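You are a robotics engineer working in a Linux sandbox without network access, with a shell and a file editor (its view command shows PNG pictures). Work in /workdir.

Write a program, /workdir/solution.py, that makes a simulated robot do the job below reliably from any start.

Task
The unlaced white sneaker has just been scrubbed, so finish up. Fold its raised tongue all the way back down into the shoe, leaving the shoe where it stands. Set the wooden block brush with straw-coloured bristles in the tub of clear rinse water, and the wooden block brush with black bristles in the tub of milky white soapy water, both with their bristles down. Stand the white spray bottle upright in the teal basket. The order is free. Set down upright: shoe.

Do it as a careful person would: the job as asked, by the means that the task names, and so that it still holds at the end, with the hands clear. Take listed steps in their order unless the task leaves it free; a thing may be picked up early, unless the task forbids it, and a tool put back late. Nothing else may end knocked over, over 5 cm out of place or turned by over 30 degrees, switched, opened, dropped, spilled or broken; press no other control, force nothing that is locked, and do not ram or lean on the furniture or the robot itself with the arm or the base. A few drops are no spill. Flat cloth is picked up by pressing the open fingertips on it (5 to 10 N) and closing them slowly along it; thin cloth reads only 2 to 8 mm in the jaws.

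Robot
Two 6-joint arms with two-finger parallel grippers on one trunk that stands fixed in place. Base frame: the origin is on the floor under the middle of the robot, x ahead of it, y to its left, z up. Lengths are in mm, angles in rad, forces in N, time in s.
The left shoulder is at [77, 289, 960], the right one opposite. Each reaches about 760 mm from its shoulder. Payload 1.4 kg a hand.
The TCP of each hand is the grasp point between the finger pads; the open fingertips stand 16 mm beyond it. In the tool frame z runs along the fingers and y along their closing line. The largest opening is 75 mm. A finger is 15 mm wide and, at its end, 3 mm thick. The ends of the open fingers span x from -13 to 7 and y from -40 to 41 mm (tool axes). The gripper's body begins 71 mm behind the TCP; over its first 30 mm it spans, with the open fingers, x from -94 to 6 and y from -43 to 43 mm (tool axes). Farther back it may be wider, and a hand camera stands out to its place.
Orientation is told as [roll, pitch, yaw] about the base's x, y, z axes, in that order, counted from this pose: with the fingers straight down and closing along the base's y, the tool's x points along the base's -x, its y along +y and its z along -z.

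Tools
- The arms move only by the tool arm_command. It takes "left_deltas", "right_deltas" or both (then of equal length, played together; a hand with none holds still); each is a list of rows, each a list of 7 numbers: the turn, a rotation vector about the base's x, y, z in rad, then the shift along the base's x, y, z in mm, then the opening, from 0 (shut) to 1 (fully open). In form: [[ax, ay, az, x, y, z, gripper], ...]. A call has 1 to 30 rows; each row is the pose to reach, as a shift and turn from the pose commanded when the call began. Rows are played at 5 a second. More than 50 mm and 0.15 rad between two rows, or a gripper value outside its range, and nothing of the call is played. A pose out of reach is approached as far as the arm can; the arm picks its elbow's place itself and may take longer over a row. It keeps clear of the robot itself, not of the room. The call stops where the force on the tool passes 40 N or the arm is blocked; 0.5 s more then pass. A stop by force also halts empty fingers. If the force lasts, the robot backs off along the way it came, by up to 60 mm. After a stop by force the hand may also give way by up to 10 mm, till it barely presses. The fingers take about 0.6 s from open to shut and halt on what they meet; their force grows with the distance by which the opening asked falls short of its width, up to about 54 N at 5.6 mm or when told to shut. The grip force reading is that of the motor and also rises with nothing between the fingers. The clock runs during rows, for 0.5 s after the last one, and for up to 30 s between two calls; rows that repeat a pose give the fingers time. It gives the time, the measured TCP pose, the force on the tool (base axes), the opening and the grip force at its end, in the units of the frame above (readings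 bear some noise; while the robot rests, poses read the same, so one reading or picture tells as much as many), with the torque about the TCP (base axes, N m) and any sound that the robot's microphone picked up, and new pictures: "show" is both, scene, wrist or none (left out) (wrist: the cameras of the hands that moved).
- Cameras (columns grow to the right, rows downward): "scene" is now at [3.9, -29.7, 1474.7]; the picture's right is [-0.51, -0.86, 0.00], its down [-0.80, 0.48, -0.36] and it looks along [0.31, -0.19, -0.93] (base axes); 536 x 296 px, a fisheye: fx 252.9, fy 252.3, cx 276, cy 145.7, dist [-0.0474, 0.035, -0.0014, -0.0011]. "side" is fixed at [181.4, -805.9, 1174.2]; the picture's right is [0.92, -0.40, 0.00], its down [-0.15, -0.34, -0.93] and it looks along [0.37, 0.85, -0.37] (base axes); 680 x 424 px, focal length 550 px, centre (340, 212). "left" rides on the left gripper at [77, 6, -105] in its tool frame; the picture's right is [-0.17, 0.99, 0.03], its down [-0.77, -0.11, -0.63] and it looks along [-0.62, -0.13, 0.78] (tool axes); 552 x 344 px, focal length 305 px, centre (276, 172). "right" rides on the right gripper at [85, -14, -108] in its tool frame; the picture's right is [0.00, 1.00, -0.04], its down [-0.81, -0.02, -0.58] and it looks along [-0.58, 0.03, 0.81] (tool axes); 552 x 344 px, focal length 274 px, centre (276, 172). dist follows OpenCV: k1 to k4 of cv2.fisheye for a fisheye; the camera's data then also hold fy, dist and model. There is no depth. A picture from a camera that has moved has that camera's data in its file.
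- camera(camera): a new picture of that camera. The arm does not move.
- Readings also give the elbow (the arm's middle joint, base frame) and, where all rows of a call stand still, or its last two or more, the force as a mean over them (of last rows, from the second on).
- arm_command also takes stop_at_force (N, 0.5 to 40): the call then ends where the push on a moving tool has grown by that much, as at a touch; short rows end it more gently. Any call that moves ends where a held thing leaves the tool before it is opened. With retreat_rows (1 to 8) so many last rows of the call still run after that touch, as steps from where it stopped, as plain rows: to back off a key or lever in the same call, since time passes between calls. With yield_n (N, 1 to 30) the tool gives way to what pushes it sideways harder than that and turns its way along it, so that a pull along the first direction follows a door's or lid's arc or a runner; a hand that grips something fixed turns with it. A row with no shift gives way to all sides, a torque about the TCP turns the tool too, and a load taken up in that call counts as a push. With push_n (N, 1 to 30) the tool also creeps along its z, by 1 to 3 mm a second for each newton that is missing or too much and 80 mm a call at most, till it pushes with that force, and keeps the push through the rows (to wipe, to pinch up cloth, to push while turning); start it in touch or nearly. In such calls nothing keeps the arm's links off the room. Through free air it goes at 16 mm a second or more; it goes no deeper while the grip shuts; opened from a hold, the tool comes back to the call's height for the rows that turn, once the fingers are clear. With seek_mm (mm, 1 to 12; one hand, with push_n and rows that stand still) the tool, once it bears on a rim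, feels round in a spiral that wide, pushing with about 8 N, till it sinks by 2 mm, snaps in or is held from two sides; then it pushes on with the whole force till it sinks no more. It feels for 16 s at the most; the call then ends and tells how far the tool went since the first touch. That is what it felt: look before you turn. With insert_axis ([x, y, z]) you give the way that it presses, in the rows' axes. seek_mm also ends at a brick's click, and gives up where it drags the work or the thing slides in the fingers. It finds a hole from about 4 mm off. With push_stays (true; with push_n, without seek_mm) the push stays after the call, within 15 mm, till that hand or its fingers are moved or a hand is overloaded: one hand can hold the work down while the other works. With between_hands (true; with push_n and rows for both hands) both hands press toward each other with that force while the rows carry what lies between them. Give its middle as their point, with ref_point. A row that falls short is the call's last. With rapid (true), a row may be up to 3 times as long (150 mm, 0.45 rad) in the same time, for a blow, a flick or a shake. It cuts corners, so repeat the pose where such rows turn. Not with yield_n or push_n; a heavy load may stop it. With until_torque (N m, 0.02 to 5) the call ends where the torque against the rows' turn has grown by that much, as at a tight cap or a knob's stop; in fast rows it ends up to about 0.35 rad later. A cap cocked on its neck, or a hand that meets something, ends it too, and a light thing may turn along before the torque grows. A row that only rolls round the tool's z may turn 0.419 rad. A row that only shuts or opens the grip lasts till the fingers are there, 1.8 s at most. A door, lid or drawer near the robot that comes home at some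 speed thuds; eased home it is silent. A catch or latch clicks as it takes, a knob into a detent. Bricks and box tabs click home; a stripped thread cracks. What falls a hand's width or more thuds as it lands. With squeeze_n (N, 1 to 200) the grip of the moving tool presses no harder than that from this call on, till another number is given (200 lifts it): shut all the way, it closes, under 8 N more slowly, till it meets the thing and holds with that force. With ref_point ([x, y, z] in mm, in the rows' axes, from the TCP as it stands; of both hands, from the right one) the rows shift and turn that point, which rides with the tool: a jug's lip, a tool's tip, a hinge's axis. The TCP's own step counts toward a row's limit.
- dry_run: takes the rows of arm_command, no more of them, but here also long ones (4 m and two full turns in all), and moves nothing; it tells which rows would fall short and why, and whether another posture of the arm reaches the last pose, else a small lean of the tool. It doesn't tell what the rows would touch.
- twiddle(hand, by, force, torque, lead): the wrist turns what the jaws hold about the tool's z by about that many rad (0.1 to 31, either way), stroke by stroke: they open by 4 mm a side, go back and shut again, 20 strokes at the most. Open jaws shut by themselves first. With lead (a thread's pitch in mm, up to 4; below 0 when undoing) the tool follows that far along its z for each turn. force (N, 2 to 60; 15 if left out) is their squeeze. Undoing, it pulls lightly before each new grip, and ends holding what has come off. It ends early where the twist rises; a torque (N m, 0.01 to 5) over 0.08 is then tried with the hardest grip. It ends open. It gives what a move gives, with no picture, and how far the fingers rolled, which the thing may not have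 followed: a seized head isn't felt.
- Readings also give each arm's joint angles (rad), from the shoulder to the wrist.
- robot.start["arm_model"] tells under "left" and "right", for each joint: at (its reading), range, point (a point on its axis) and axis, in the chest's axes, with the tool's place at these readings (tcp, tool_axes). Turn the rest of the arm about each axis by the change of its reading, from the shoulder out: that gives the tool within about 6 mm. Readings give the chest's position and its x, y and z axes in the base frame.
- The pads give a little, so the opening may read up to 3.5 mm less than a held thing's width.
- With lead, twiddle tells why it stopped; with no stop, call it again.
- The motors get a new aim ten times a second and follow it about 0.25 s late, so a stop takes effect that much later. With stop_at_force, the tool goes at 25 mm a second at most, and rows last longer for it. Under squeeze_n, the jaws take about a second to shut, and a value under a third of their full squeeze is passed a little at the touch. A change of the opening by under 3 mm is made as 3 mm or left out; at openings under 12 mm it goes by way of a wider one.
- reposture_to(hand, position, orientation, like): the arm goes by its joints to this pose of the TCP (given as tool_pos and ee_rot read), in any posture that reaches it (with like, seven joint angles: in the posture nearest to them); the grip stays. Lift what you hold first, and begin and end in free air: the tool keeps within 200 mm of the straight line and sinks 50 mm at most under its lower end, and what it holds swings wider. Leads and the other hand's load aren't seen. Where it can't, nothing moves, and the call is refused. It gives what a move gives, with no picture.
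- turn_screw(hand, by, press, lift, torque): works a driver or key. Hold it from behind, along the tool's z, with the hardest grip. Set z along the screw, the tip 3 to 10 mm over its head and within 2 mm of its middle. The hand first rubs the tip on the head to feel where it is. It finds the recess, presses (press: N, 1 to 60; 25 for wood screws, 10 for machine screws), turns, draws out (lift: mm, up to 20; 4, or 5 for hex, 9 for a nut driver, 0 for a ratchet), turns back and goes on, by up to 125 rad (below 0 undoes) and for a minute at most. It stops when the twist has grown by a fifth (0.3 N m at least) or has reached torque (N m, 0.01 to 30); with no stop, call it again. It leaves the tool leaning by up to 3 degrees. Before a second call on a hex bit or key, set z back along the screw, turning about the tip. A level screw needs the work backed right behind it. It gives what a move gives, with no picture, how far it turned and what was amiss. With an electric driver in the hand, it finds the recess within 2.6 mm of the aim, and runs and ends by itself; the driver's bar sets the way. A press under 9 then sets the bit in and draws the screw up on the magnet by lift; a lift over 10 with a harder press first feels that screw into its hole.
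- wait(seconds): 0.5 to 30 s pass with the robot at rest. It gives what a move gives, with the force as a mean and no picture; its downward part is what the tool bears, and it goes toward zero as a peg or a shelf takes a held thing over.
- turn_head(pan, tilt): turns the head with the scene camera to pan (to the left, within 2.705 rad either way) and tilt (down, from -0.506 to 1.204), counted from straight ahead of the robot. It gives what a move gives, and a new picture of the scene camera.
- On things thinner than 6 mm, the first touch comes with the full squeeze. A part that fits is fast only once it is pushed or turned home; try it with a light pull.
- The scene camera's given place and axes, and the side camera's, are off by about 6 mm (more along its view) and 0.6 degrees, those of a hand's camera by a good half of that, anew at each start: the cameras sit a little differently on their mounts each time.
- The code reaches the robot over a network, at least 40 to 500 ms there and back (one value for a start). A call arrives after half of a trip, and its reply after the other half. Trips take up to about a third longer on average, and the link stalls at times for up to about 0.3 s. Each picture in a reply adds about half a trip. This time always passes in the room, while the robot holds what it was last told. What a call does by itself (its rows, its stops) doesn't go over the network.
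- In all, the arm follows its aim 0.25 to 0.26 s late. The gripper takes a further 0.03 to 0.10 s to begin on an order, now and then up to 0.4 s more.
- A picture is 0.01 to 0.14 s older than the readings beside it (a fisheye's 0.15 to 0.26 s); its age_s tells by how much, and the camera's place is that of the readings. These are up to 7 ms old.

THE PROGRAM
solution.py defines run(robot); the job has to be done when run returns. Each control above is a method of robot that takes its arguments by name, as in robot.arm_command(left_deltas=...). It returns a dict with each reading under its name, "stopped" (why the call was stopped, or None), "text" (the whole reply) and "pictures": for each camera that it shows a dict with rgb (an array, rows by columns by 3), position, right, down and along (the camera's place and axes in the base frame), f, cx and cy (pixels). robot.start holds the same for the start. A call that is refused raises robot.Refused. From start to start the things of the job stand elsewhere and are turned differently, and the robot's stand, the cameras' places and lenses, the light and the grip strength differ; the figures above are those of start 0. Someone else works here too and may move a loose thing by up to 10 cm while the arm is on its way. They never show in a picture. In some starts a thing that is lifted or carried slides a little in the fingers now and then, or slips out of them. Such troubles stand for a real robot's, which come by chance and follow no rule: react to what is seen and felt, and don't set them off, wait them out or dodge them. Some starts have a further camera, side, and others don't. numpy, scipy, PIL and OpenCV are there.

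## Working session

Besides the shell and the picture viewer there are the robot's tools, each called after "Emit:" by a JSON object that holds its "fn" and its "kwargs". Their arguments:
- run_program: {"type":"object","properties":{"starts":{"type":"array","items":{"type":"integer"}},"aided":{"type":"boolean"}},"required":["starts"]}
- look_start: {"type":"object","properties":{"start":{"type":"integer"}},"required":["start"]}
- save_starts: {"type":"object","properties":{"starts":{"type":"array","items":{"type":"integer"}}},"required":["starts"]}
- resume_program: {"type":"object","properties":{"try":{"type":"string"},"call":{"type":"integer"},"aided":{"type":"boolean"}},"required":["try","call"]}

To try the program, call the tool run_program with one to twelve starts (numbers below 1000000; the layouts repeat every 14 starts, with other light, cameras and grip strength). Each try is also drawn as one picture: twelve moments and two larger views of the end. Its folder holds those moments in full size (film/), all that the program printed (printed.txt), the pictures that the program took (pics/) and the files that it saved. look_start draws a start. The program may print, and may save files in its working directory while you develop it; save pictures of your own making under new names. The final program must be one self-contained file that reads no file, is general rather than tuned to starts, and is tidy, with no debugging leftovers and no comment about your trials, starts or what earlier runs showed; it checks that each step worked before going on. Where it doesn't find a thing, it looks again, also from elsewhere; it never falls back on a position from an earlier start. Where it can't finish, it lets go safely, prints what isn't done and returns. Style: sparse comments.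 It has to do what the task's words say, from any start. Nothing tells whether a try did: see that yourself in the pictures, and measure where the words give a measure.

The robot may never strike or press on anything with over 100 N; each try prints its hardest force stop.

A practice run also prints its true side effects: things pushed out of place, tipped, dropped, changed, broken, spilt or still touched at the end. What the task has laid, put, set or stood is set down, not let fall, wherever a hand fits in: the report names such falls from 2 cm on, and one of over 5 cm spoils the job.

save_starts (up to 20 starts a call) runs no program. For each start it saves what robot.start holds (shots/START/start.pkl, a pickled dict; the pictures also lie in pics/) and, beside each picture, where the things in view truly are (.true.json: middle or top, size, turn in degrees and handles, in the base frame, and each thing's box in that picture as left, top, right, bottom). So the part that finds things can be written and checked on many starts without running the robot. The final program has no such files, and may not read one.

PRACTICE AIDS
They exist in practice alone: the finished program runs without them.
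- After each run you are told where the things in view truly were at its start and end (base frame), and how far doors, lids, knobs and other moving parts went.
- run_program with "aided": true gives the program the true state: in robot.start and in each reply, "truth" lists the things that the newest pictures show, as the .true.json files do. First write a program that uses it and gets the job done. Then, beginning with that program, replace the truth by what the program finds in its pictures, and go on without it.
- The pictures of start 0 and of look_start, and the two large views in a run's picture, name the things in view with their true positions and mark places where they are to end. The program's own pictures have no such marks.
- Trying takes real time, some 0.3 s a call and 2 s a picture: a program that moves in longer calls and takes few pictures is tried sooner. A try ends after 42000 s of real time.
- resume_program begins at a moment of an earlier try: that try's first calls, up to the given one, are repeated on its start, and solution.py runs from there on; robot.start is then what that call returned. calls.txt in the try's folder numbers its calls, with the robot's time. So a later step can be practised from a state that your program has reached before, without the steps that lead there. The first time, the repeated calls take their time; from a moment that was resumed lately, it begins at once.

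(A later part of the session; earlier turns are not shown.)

```bash
cd /workdir && ls runs/005_start1 runs/005_start1/pics | head -150; cat runs/005_start1/dbg.txt | cut -c1-170 | head -210; cat dev/mont.py dev/viz.py dev/t3.py dev/t4.py
```

```text
runs/005_start1:
calls.txt
dbg.txt
film
film.png
log.pkl
pics
printed.txt
solution.py

runs/005_start1/pics:
000_left.json
000_left.png
000_right.json
000_right.png
000_scene.json
000_scene.png
000_side.json
000_side.png
007_scene.json
007_scene.png
009_left.json
009_left.png
012_left.json
012_left.png
014_left.json
014_left.png
017_left.json
017_left.png
019_left.json
019_left.png
023_right.json
023_right.png
026_right.json
026_right.png
028_right.json
028_right.png
031_right.json
031_right.png
033_right.json
033_right.png
036_scene.json
036_scene.png
039_left.json
039_left.png
041_left.json
041_left.png
044_left.json
044_left.png
049_left.json
049_left.png
050_side.json
050_side.png
054_left.json
054_left.png
061_left.json
061_left.png
062_scene.json
062_scene.png
076_left.json
076_left.png
077_side.json
077_side.png
083_left.json
083_left.png
085_scene.json
085_scene.png
088_left.json
088_left.png
092_side.json
092_side.png
094_side.json
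094_side.png
096_side.json
096_side.png
099_side.json
099_side.png
101_side.json
101_side.png
103_side.json
103_side.png
105_left.json
105_left.png
107_left.json
107_left.png
110_left.json
110_left.png
113_left.json
113_left.png
116_scene.json
116_scene.png
119_right.json
119_right.png
121_right.json
121_right.png
124_right.json
124_right.png
127_right.json
127_right.png
128_side.json
128_side.png
131_right.json
131_right.png
135_right.json
135_right.png
136_scene.json
136_scene.png
148_right.json
148_right.png
149_side.json
149_side.png
153_right.json
153_right.png
156_scene.json
156_scene.png
158_right.json
158_right.png
160_right.json
160_right.png
163_right.json
163_right.png
166_right.json
166_right.png
167_side.json
167_side.png
170_right.json
170_right.png
177_right.json
177_right.png
178_scene.json
178_scene.png
191_right.json
191_right.png
192_side.json
192_side.png
196_right.json
196_right.png
198_scene.json
198_scene.png
   #1 l 5 d [-2.5  1.6  9. ] at [ 300.2  142.6 1022. ] F [-1.8  0.6 -2.1] w 75.00 0.00
  route left 247.90 269.90 292.00
   #2 l 16 d [-91.1 370.3   3. ] at [ 210.6  514.3 1027.4] F [2.2 2.3 1. ] w 75.00 0.00
   #3 r 5 d [-2.6 -1.6 18.9] at [ 293.5 -156.3 1021.3] F [ 0.1  0.3 -1. ] w 75.00 0.20
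  route right 246.86 268.86 291.30
   #4 r 15 d [ -84.3 -356.8    3.7] at [ 208.4 -513.4 1028.6] F [1.8 0.1 0.8] w 75.00 0.10
   #5 turn_head 0.00 0.95
  route left 250.75 272.75 295.00
   #6 l 12 d [  66.1 -176.2   -2.6] at [ 276.4  336.1 1025.4] F [-1.1 -0.1 -1.2] w 75.00 0.00
   #7 camera left
  route left 249.86 271.86 295.00
   #8 l 9 d [  10.  -183.2   -0.4] at [ 281.4  155.3 1024.8] F [-3.3  2.  -1.6] w 75.00 0.00
   #9 camera left
  route left 245.83 267.83 294.80
   #10 l 8 d [159.2 -32.9   0.2] at [ 440.9  121.9 1026.9] F [-6.2  2.4 -2.9] w 75.00 0.00
   #11 camera left
  route left 246.38 268.38 295.00
   #12 l 10 d [ 27.5 213.7  -1.9] at [ 472.8  333.6 1018.7] F [ 4.1 -0.6  1.2] w 75.00 0.00
   #13 camera left
  route left 240.59 262.59 288.70
   #14 l 12 d [-44.3 -65.9   6.3] at [ 428.6  269.3 1026.9] F [4.9 0.2 1.8] w 75.00 0.00
   #15 camera left
  route left 244.93 266.93 295.00
   #16 l 24 d [-219.5  243.6   -1.9] at [ 210.5  513.6 1026.9] F [1.6 1.9 1.7] w 75.00 0.00
  route right 250.75 272.75 295.00
   #17 r 12 d [ 68.3 175.1  -3.6] at [ 277.3 -338.3 1024.7] F [ 3.3 -1.   1.5] w 75.00 0.10
   #18 camera right
  route right 249.86 271.86 294.70
   #19 r 9 d [  9.2 185.3   0.3] at [ 283.9 -153.1 1026. ] F [-1.9 -2.4 -3.5] w 75.00 0.00
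   #20 camera right
  route right 245.83 267.83 295.00
   #21 r 8 d [156.8  30.5  -1. ] at [ 440.5 -121.9 1027.3] F [-2.8 -0.7 -1.4] w 75.00 0.00
   #22 camera right
  route right 246.38 268.38 295.00
   #23 r 10 d [  28.  -213.9   -2.3] at [ 472.7 -334.2 1019.3] F [2.9 0.  1.6] w 75.00 0.10
   #24 camera right
  route right 241.08 263.08 289.30
   #25 r 12 d [-44.   66.4   5.7] at [ 427.1 -271.9 1025.7] F [4.9 0.4 3.1] w 75.00 0.10
   #26 camera right
  route right 244.19 266.19 295.00
   #27 r 24 d [-217.9 -241.2   -0.7] at [ 210.7 -512.7 1025.3] F [ 1.2 -0.5 -0.4] w 75.00 0.10
   #28 turn_head 0.00 0.95
table 687.48 686.00 36 [ 0.4 -0.1 -0.5 -1.  -0.2  0.2 -0.3 -0.3 -0.7  0.1 -0.5 -0.1  0.4  0.1  0.1  0.3 -1.1 -0.2 -0.9  0.3 -0.8  1.9  0.2  0.2  0.3  0.7 -0.2  0.3  0.5 -
  route left 68.91 90.91 244.41
   #29 l 22 d [ 373.5 -300.7  -95.3] at [580.9 211.5 934.5] F [-5.9  1.8 -1.6] w 75.00 0.00
   #30 camera left
  route left -1.16 20.84 200.42
   #31 l 10 d [-141.8 -121.8  -45.7] at [442.3  90.9 889.8] F [-1.7  0.8  0.4] w 75.00 0.10
   #32 camera left
grip bottle 67.33 ('left', np.float64(-0.819), 0) 41.27 140.37 44.67
  route left 0.00 21.49 213.54
   #33 l 10 d [-38.5  18.2 -13.8] at [404.1 106.7 877.9] F [ 1.7 -0.2  2.8] w 75.00 0.00
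   #34 camera left
   #35 l 8 d [ 18.6  -7.8 -69.5] at [420.8  98.8 807. ] F [-1.   1.1  1.4] w 75.00 0.10
   #36 l 6 d [  8.3  -3.4 -21.2] at [425.5  96.9 782.6] F [-2.9  0.3 -0.3] w 75.00 0.00
   #37 l 2 d [ 3.6 -1.5  3.2] at [429.5  94.6 785.5] F [-2.4  0.3  0.5] w 75.00 0.10
   #38 camera left
   #39 camera side
   #40 l 3 d [0. 0. 0.] at [430.9  94.5 786.2] F [-1.8  0.8  0.2] w 45.80 21.80
   #41 l 6 d [-1.9  0.9 29.6] at [421.5  99.3 801.8] F [ 0.5  0.2 -4.3] w 45.80 21.80
   #42 camera left
  route left -2.15 10.41 214.65
   #43 l 18 d [226.  148.2 121.2] at [650.5 243.9 931.4] F [-7.5 -0.6 -2.9] w 45.80 21.80
   #44 l 2 d [-3.   3.6 -8.4] at [647.  246.4 912.6] F [ 9.1 -0.4 -0.2] w 45.80 22.20
   #45 l 2 d [ 0.5  1.1 10.4] at [647.  246.8 917.4] F [ 4.4 -0.3 -1.8] w 45.80 22.00
   #46 l 2 d [0.5 0.7 5.6] at [648.1 247.3 925.9] F [-3.   0.5 -3.6] w 45.80 22.50
   #47 l 2 d [-0.6  0.2 -2.9] at [648.  247.2 925.9] F [-1.2 -0.7 -2. ] w 45.80 22.10
   #48 camera left
   #49 turn_head 0.00 0.95
   #50 l 12 d [   3.1    0.  -122.9] at [652.8 248.5 817.9] F [-0.7 -0.2  0.6] w 45.80 22.10
   #51 l 2 d [ -1.7  -1.3 -14.9] at [647.6 248.5 795.1] F [-7.8 -0.2 -1.3] w 45.80 21.90
   #52 l 2 d [ 3.5 -1.3  7.9] at [652.8 248.3 802.9] F [ 2.7  0.2 -2.1] w 45.80 22.70
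lower to [651.2 247.2 791. ]
   #53 l 3 d [ 0.  0. -3.] at [652.7 247.6 800.1] F [ 3.   0.5 -1.4] w 45.80 22.30
   #54 l 3 d [ 0.  0. -3.] at [653.2 247.8 799.6] F [ 2.3 -0.7 -1.3] w 45.80 22.10
   #55 l 3 d [ 0.  0. -3.] at [652.4 247.9 797.2] F [ 1.5 -0.8 -1.3] w 45.80 21.50
   #56 l 3 d [ 0.  0. -3.] at [653.9 247.6 797.4] F [ 0.5  0.2 -0.1] w 45.80 22.60
   #57 l 3 d [ 0.  0. -3.] at [654.3 247.3 796.3] F [ 0.   0.3 -0.5] w 45.80 21.90
   #58 l 3 d [ 0.  0. -3.] at [654.3 247.5 794.2] F [-0.3  0.3  0.9] w 45.80 22.10
   #59 l 3 d [ 0.  0. -3.] at [655.2 247.8 792. ] F [-0.8  0.1  1.3] w 45.80 22.30
   #60 l 3 d [ 0.  0. -3.] at [656.6 247.4 791.9] F [ 0.9 -0.6  1.1] w 45.80 22.20
   #61 camera left
   #62 camera side
   #63 l 3 d [0. 0. 0.] at [659.2 247.1 792.7] F [0.2 0.4 2. ] w 65.80 0.10
   #64 l 13 d [-11.7   0.4 130.3] at [645.4 246.5 908.4] F [-9.8  0.4 -3.4] w 65.80 0.10
  route left 10.83 32.83 220.03
   #65 l 13 d [-55.4 -36.4   5.6] at [590.8 211.6 915.1] F [ 3.8 -0.8 -0.6] w 74.80 0.10
   #66 camera left
  route left 43.96 65.96 227.14
   #67 l 24 d [-382.8  299.8  111.2] at [ 210.1  512.8 1033.5] F [2.1 1.8 1.6] w 74.80 0.00
   #68 turn_head 0.00 0.95
fold left 0.00 45.00 43.46 84.37
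  route left 31.00 53.00 239.31
   #69 l 27 d [ 292.5 -483.4 -106.2] at [501.   27.8 930.8] F [-5.9  4.2 -1.1] w 74.80 0.00
   #70 camera left
  route left 11.99 33.99 157.22
   #71 l 21 d [-81.  -23.5 -86.3] at [419.7   5.1 836.5] F [ 3.6 -3.8 -1.4] w 11.80 0.00
   #72 l 8 d [ 15.    2.8 -42. ] at [435.8   3.3 805.7] F [-0.6 -0.9  1.6] w 11.80 0.20
   #73 camera side
tongue 112.60 [555.0, 39.0, 752.0]
   #74 l 11 d [61.  21.4 20.6] at [495.3  27.7 824.2] F [-4.2  3.2  0.2] w 11.80 0.00
   #75 camera side
tongue 97.70 [555.0, 39.0, 752.0]
   #76 l 10 d [59.8 12.6  9. ] at [554.9  39.4 834.3] F [-5.1  3.2  0.2] w 11.80 0.10
   #77 camera side
tongue 53.20 [555.0, 39.0, 752.0]
   #78 l 7 d [ 32.4   9.5 -19. ] at [586.   50.4 814.6] F [-6.8  2.7  0.6] w 11.80 0.00
   #79 camera side
tongue 20.90 [555.0, 39.0, 752.0]
   #80 l 5 d [ 9.7  0.7 -8.7] at [597.4  49.4 806. ] F [-5.8  2.7  0.4] w 11.80 0.00
   #81 camera side
tongue 8.00 [555.0, 39.0, 752.0]
   #82 l 5 d [  5.    3.4 -10.7] at [601.2  52.1 798.5] F [-5.8  3.   1.7] w 11.80 0.20 heard: thud
   #83 camera side
tongue -0.00 [555.0, 39.0, 752.0]
   #84 l 3 d [ 0.  0. -4.] at [601.2  52.2 798.3] F [-5.1  1.7  3.5] w 11.80 0.60
   #85 camera left
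tongue -0.00 [555.0, 39.0, 752.0]
   #86 l 3 d [ 0.  0. -4.] at [601.2  52.1 798.1] F [-2.8  0.5  4.2] w 11.90 1.10
   #87 camera left
tongue -0.00 [555.0, 39.0, 752.0]
   #88 l 3 d [ 0.  0. -4.] at [602.3  51.5 798. ] F [-2.8  0.6  4.5] w 11.90 0.60
   #89 camera left
tongue -0.00 [556.0, 39.0, 752.0]
   #90 l 7 d [-0.2  1.5 47.3] at [598.4  55.8 813.7] F [ 0.  -0.1 -2.1] w 11.80 0.10
  route left 0.00 0.00 125.67
   #91 l 21 d [-59.4  66.5  96.6] at [543.6 121.2 916.7] F [ 2.2 -2.1 -1.2] w 75.00 0.00
   #92 camera left
tongue -0.00 [556.0, 39.0, 752.0]
  route left 63.69 85.69 228.86
   #93 l 27 d [-335.3  390.8  110. ] at [ 209.3  511.7 1030. ] F [0.  0.5 0.1] w 75.00 0.00
   #94 turn_head 0.00 0.95
grip pale brush 42.50 ('right', np.float64(-0.819), 0) 83.90 135.38 21.23
grip black brush 46.69 ('right', np.float64(-0.819), 0) 44.40 149.26 25.42
  route right 69.31 91.31 188.49
   #95 r 21 d [ 394.1  350.9 -150.7] at [ 605.1 -164.1  881.5] F [-6.2 -1.3 -0.3] w 75.00 0.00
   #96 camera right
  route right 54.47 76.47 140.18
   #97 r 15 d [-146.3   93.8  -54.6] at [460.  -65.7 826.9] F [-0.7 -0.5  0.6] w 75.00 0.10
   #98 camera right
grip black brush 46.42 ('right', np.float64(-0.819), 0) 44.40 150.30 25.15
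  route right 16.79 38.79 92.20
   #99 r 9 d [-29.3 -12.6 -47.6] at [426.7 -79.8 769.9] F [ 3.2  2.2 -1.9] w 68.00 0.10
   #100 camera right
   #101 r 6 d [ 19.7   6.9 -29.8] at [443.7 -72.2 747. ] F [-3.5 -1.1  2.4] w 68.00 0.10
   #102 r 6 d [  9.3   0.8 -27.6] at [453.4 -71.8 719.7] F [-3.6 -2.   2. ] w 68.00 0.10
   #103 camera right
   #104 camera side
   #105 r 3 d [0. 0. 0.] at [454.  -71.1 718.9] F [-2.8 -1.4  2.4] w 33.50 21.30
   #106 r 6 d [-1.4 -0.5 30.7] at [449.7 -73.9 738.2] F [ 0.4 -0.1 -2.8] w 33.50 21.30
   #107 camera right
  route right 0.00 16.02 123.34
   #108 r 15 d [198.8 -24.   60.8] at [652.4 -93.3 811.2] F [-7.  -2.5  0.1] w 33.50 20.70
   #109 r 2 d [ -3.9  -4.6 -12.2] at [649.6 -97.2 798.3] F [ 1.3  1.2 -0.6] w 33.50 21.10
   #110 camera right
   #111 turn_head 0.00 0.95
   #112 r 8 d [ -0.1  -0.3 -60.2] at [648.5 -99.1 741.4] F [-6.  -0.9  1.6] w 33.50 20.90
   #113 r 2 d [ 0.9  1.6 -3.5] at [649.1 -98.4 736.7] F [-5.9 -1.7  2.6] w 33.50 20.70
lower to [649.5 -97.5 725.9]
   #114 r 3 d [ 0.  0. -3.] at [650.1 -97.8 732.7] F [-7.9 -2.6  2.2] w 33.50 21.30
   #115 r 3 d [ 0.  0. -3.] at [651.3 -97.1 732.7] F [1.2 0.4 1.7] w 33.50 20.90
   #116 r 3 d [ 0.  0. -3.] at [650.4 -97.6 729.6] F [-5.6 -1.6  1.8] w 33.70 21.00
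   #117 r 3 d [ 0.  0. -3.] at [652.7 -96.4 730.4] F [1.3 0.4 1.6] w 33.70 21.80
   #118 r 3 d [ 0.  0. -3.] at [651.6 -97.2 724.8] F [-2.7 -0.7  1.3] w 33.70 21.60
   #119 r 3 d [ 0.  0. -3.] at [651.3 -96.6 722.7] F [-4.9 -1.9  2.1] w 33.70 22.30
   #120 r 3 d [ 0.  0. -3.] at [652.1 -96.3 722.5] F [-6.5 -2.7  3.9] w 33.70 22.10
   #121 r 3 d [ 0.  0. -3.] at [654.2 -95.7 722.4] F [-4.3 -1.2  3.1] w 33.70 21.70
   #122 camera right
   #123 camera side
   #124 r 3 d [0. 0. 0.] at [655.7 -94.9 722.5] F [-1.6 -0.5  1.9] w 45.60 0.10
   #125 r 9 d [-7.2 -3.  76.5] at [ 640.4 -102.2  772.9] F [ 5.4  1.2 -2. ] w 45.60 0.10
  route right 0.00 11.56 80.76
   #126 r 17 d [-55.4  27.6  88.9] at [588.  -75.2 864.5] F [ 5.5  3.9 -0.5] w 74.70 0.10
   #127 camera right
  route right 49.95 71.95 171.62
   #128 r 26 d [-376.3 -439.6  164.6] at [ 213.9 -516.7 1037.1] F [ 2.6 -2.5  2. ] w 74.70 0.00
   #129 turn_head 0.00 0.95
  route right 71.33 93.33 190.37
   #130 r 22 d [ 388.5  316.6 -154.2] at [ 601.4 -198.9  888.5] F [3.9 1.2 1. ] w 74.70 0.10
   #131 camera right
  route right 63.16 85.16 142.48
   #132 r 12 d [-121.1  -29.7  -57.9] at [ 479.4 -226.2  822.9] F [5.  1.2 0. ] w 74.70 0.10
   #133 camera right
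grip pale brush 42.50 ('right', np.float64(-0.819), 0) 84.85 138.89 21.23
  route right 18.73 40.73 91.44
   #134 r 11 d [-27.8   4.3 -41.7] at [ 450.2 -224.2  780.4] F [ 4.2  1.2 -1.9] w 62.60 0.10
   #135 camera right
   #136 r 6 d [ 13.4  -3.1 -41. ] at [ 462.9 -223.6  745.4] F [-3.7  0.1  2.8] w 62.60 0.00
   #137 r 6 d [  6.9  -6.3 -26.8] at [ 469.5 -231.3  719.2] F [-2.2  0.1  1.5] w 62.60 0.10
   #138 camera right
   #139 camera side
   #140 r 3 d [0. 0. 0.] at [ 469.3 -231.9  718.2] F [-2.6 -0.5  1.8] w 28.40 21.20
   #141 r 6 d [ 0.1  1.8 30.6] at [ 466.5 -231.6  739.7] F [-1.3 -0.7 -3.5] w 28.40 20.60
   #142 camera right
  route right 0.00 18.78 125.30
   #143 r 15 d [204.5  -3.1  58.8] at [ 675.6 -232.4  811.5] F [-6.4  0.3  0.2] w 28.40 21.10
   #144 r 2 d [ -4.6  -2.3 -13. ] at [ 670.5 -233.7  791.9] F [-1.4  0.3 -0.8] w 28.40 20.90
   #145 r 2 d [ 0.5 -1.   6.6] at [ 669.6 -234.5  791.3] F [-4.  -0.3  0. ] w 28.40 20.60
   #146 r 2 d [ 1.4 -0.2  7.2] at [ 670.  -235.1  794.2] F [ 6.8  1.9 -2.1] w 28.40 20.90
   #147 r 2 d [1.  0.4 4.3] at [ 668.3 -235.1  794.5] F [ 0.1  0.3 -2.8] w 28.40 20.40
   #148 camera right
   #149 turn_head 0.00 0.95
   #150 r 8 d [  3.6   0.5 -57.1] at [ 678.2 -233.8  761.2] F [-4.8 -1.   1.2] w 28.40 21.00
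   #151 r 5 d [ -6.3  -0.8 -23.8] at [ 671.3 -235.6  734.3] F [-8.7 -1.5  2. ] w 28.40 21.10
   #152 r 2 d [0.6 1.  3.1] at [ 672.8 -234.6  736.4] F [-9.1 -0.9  1.9] w 28.40 20.60
lower to [ 672.1 -234.6  725.4]
   #153 r 3 d [ 0.  0. -3.] at [ 672.9 -234.6  736.5] F [-3.4 -0.2  1.3] w 28.40 21.00
   #154 r 3 d [ 0.  0. -3.] at [ 671.9 -234.7  732.8] F [-3.   0.5  2.2] w 28.40 21.20
   #155 r 3 d [ 0.  0. -3.] at [ 671.7 -234.8  729.6] F [-4.6 -0.2  1.5] w 28.40 20.80
   #156 r 3 d [ 0.  0. -3.] at [ 671.9 -234.6  726.5] F [-4.1 -0.6  0.6] w 28.40 21.10
import cv2,numpy as np,sys,glob
def mont(files,out,cols=3,scale=1.):
    ims=[cv2.imread(f) if isinstance(f,str) else f for f in files]
    h=max(i.shape[0] for i in ims);w=max(i.shape[1] for i in ims)
    o=np.zeros((h*((len(ims)+cols-1)//cols),w*cols,3),np.uint8)
    for k,i in enumerate(ims):
        i=i.copy()
        if isinstance(files[k],str): cv2.putText(i,files[k].split('/')[-1][:-4],(4,14),0,.45,(0,255,255),1)
        o[k//cols*h:k//cols*h+i.shape[0],k%cols*w:k%cols*w+i.shape[1]]=i
    if scale!=1:o=cv2.resize(o,None,fx=scale,fy=scale,interpolation=cv2.INTER_AREA if scale<1 else cv2.INTER_CUBIC)
    cv2.imwrite(out,o)
if __name__=='__main__':
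    mont(sys.argv[3:],'/workdir/dev/m.png',int(sys.argv[1]),float(sys.argv[2]))
import numpy as np,cv2,pickle
from tab import truth
def alltruth(n):
    d={}
    for k in range(n%14,40,14): d.update(truth(k))
    return d
def proj(c,P):
    P=np.atleast_2d(P)
    X=(P-c['position'])@np.array([c['right'],c['down'],c['along']]).T
    if 'dist' in c:
        r=np.hypot(X[:,0],X[:,1]);th=np.arctan2(r,X[:,2]);k=c['dist']
        d=th*(1+k[0]*th**2+k[1]*th**4+k[2]*th**6+k[3]*th**8)/np.maximum(r,1e-9)
        return np.c_[c['cx']+c['f']*X[:,0]*d,c['cy']+c['fy']*X[:,1]*d]
    z=np.maximum(X[:,2],1)
    return np.c_[c['cx']+c['f']*X[:,0]/z,c['cy']+c['f']*X[:,1]/z]
def rect(c,sz,yaw,z):
    a=np.radians(yaw);u=np.array([np.cos(a),np.sin(a),0]);v=np.array([-u[1],u[0],0])
    return np.array([np.r_[c[:2],z]+u*i*sz[0]/2+v*j*sz[1]/2 for i,j in[(1,1),(1,-1),(-1,-1),(-1,1)]])
def poly(im,uv,S,col,closed=True):
    if np.abs(uv).max()>5000: return
    cv2.polylines(im,[np.round(((uv+.5)*S-.5)*16).astype(np.int32)],closed,col,1,cv2.LINE_AA,4)
def overlay(c,T,S=1):
    im=cv2.resize(c['rgb'][...,::-1].copy(),None,fx=S,fy=S,interpolation=cv2.INTER_CUBIC)
    for k,t in T.items():
        if 'foot_top_z' in t and 'trainer' not in k:
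            poly(im,proj(c,rect(t['centre'],t['size'],t['yaw'],t['foot_top_z'][1])),S,(0,255,0))
        if 'pivot' in t: poly(im,proj(c,[t['pivot'],t['handles'][0]]),S,(0,0,255))
    return im
exec(''.join(open('/workdir/src/'+f).read() for f in['a_core.py','b_view.py','d_robot.py']))
import pickle,time
np.set_printoptions(precision=1,suppress=True,linewidth=200)
for n in [0,1,5,9]:
    L=pickle.load(open(f'../runs/004_start{n}/log.pkl','rb'));D,sd=pickle.load(open(f'ba{n}.pkl','rb'))
    z=min(t['foot_top_z'][0] for t in L[0][1]['truth'] if 'foot_top_z' in t)
    V=[(h,r) for t,r in L if t=='shot' for h in r['pictures']]
    ch={h:Chain(L[0][1],h) for h in SIDES}
    q,m=ch['right'].inverse(*read_pose(V[0][1],'right')); assert norm(ch['right'].forward(q)[0]-V[0][1]['right_tool_pos'])<.01
    for sel in ([0,1,2,3,4,20,21,22,23],[5,6,7,8,9,24,25,26,27],[5,6,7,8,9,24,25,26,27,13,16,19]):
        vs=[]
        for i in sel:
            h,r=V[i];p,R=read_pose(r,h);v=View(r['pictures'][h],h,(p,R));v.clear[v.silhouette([p+s@R.T for s in hand_solids(75)],13)]=0;vs.append(v)
        c=Calibration(ch);t=time.time();c.begin(vs)
        E=np.array([v.error for v in vs])-D[sel]
        print(n,'z err %.1f'%(c.table-z),len(c.links),'t %.1f'%(time.time()-t),'rot',np.degrees(E[:,:3]).mean(0),np.degrees(E[:,:3]).std(0),'pos',E[:,3:].mean(0),E[:,3:].std(0),'mount',c.state[16:19]*3,c.state[34:]*3)
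from viz import *
from base0 import pose
from mont import mont
import json,glob
np.set_printoptions(precision=3,suppress=True,linewidth=200)
rows={}
for n in range(14):
    T=alltruth(n);sh=T['unlaced white sneaker'];z=sh['foot_top_z'][0];s=z/730
    for k,t in T.items():
        if 'foot_top_z' in t: rows.setdefault(k,[]).append(np.array(t['size'])/s)
    t=T['sneaker tongue'];a=np.radians(sh['yaw']);u=np.array([np.cos(a),np.sin(a),0]);L=sh['size'][0]
    d=np.array(t['pivot'])-sh['centre'];h=np.array(t['handles'][0])-t['pivot'];c=np.array(t['centre'])-t['pivot']
    rows.setdefault('tongue piv u,v,z  len elev',[]).append([d@u/L,np.cross(u,d)[2]/L,(t['pivot'][2]-z)/L,np.linalg.norm(h)/L,np.degrees(np.arctan2(h[2],-h@u))-t['now'],np.linalg.norm(c)/L,np.degrees(np.arctan2(c[2],-c@u))-t['now']])
    rows.setdefault('bottle total',[]).append([(T['shoe cleaner spray button']['handles'][0][2]-z)/s,(T['shoe cleaner spray top']['foot_top_z'][0]-z)/s])
    tr={tuple(t['centre'][:2]) for k in range(n,40,14) for f in glob.glob(f'../shots/{k}/pics/*.true.json') for t in json.load(open(f))['things'] if t['name']=='black trainer'}
    print(n,tr,T['rinse box']['top'][:2],T['suds box']['top'][:2],T['pale shoe brush']['centre'][:2])
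for k,v in rows.items(): print(k,len(v),np.mean(v,0),np.min(v,0),np.max(v,0))
ims=[]
for n,h in [(0,'right'),(4,'right'),(8,'right')]:
    s=pickle.load(open(f'../shots/{n}/start.pkl','rb'));c=s['pictures']['side'];p,R=pose(s,h);k=s['pictures'][h]
    im=cv2.resize(np.clip(c['rgb'][...,::-1]*2.,0,255).astype(np.uint8),None,fx=2,fy=2)
    poly(im,proj(c,[k['position'],k['position']+20*k['along']]),2,(0,0,255))
    for y in(-37,37): poly(im,proj(c,p+np.array([(7,y,16),(-13,y,16),(-94,y,-71),(7,y,-71)])@R.T),2,(0,255,0))
    x,y=(proj(c,p+R@[0,0,-70])[0]*2).astype(int)
    ims.append(im[max(0,y-200):y+200,max(0,x-280):x+220])
mont(ims,'m.png',3)
```

```bash
cd /workdir && P=runs/005_start1/pics; python3 dev/mont.py 3 1 $P/036_scene.png $P/009_left.png $P/012_left.png $P/014_left.png $P/017_left.png $P/019_left.png $P/023_right.png $P/026_right.png $P/028_right.png $P/031_right.png $P/033_right.png $P/198_scene.png
```

```text
(no output)
```

View /workdir/dev/m.png

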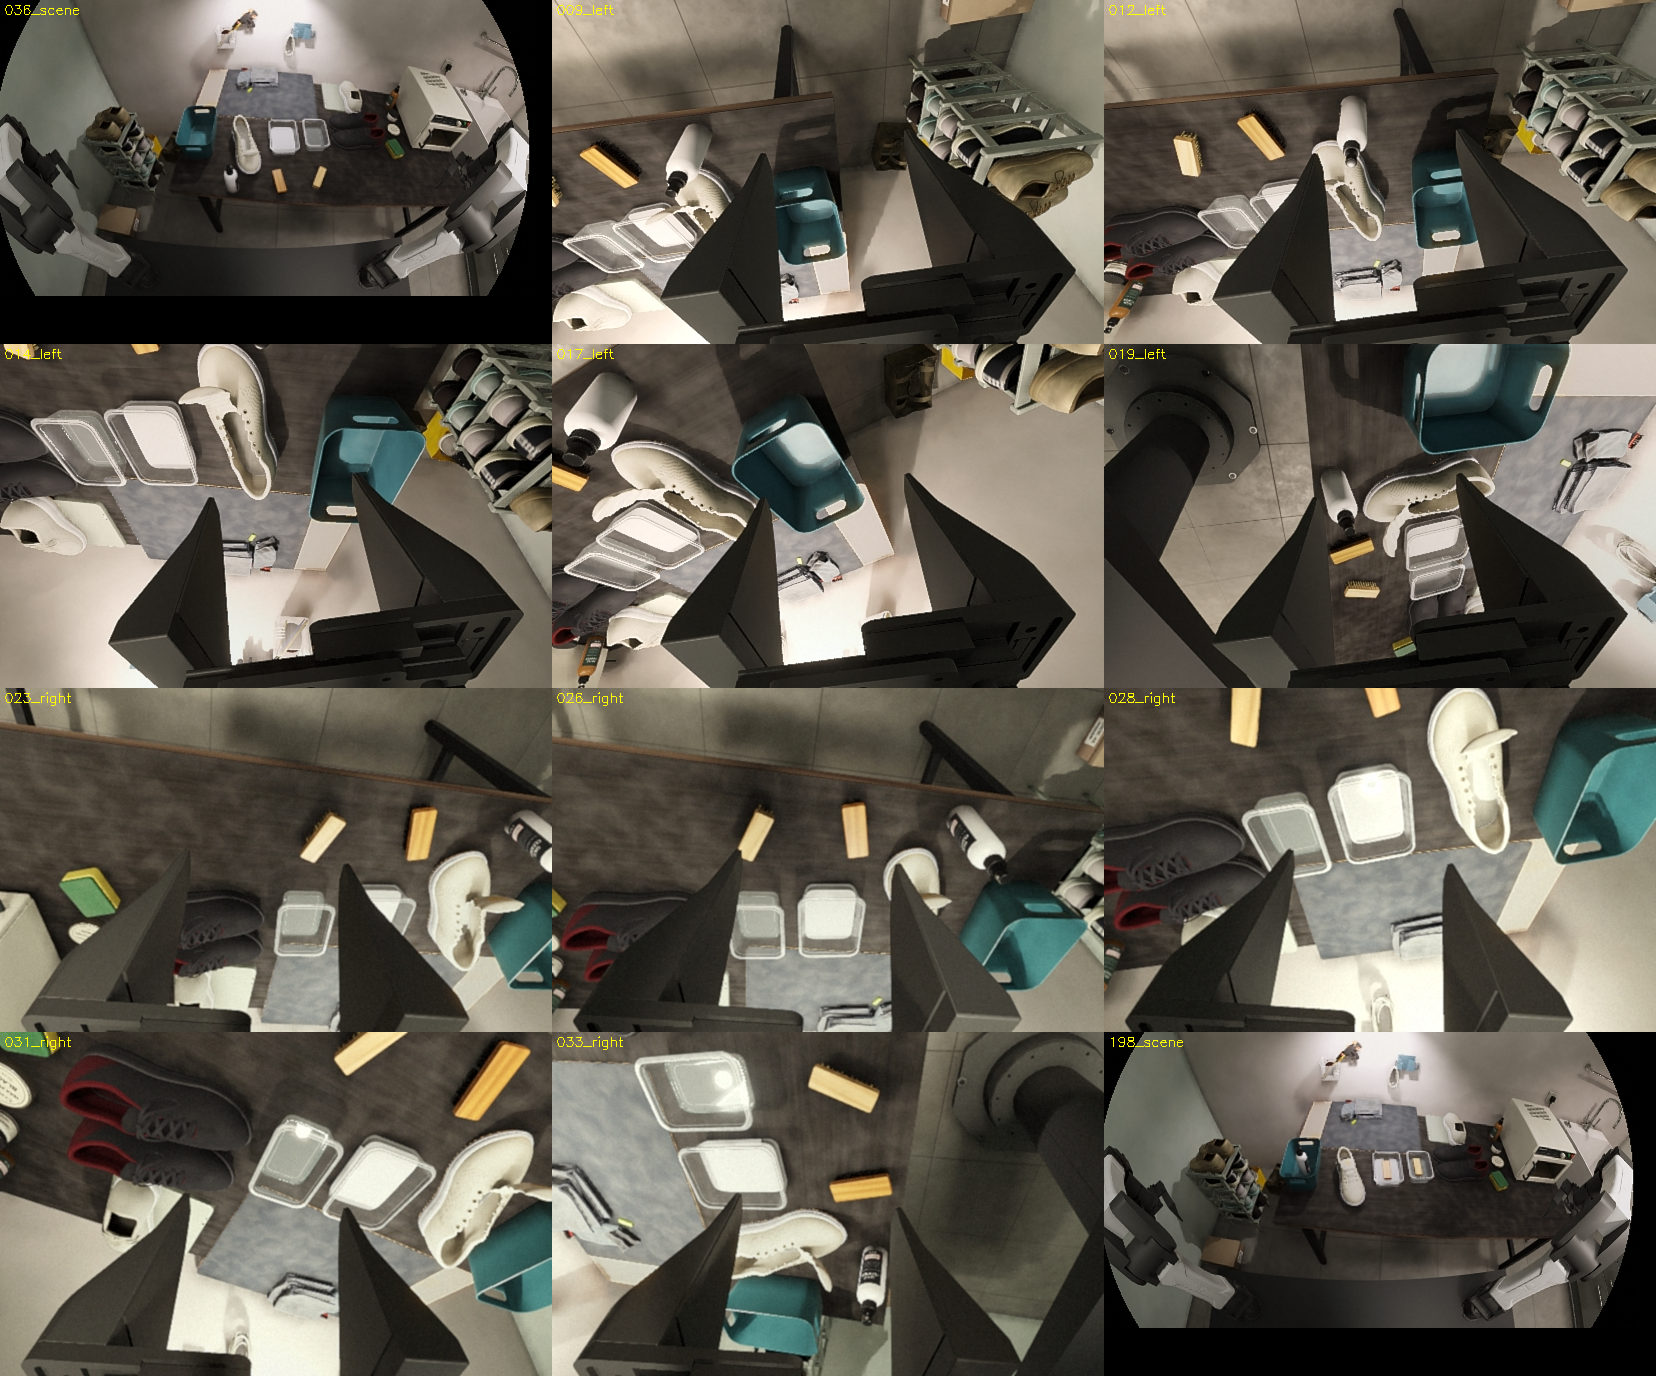

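```bash
cd /workdir && P=runs/005_start1/pics; python3 dev/mont.py 4 0.8 $P/039_left.png $P/041_left.png $P/044_left.png $P/049_left.png $P/061_left.png $P/076_left.png $P/083_left.png $P/088_left.png $P/113_left.png $P/119_right.png $P/121_right.png $P/124_right.png $P/127_right.png $P/135_right.png $P/148_right.png $P/153_right.png $P/160_right.png $P/163_right.png $P/177_right.png $P/196_right.png
```

```text
(no output)
```

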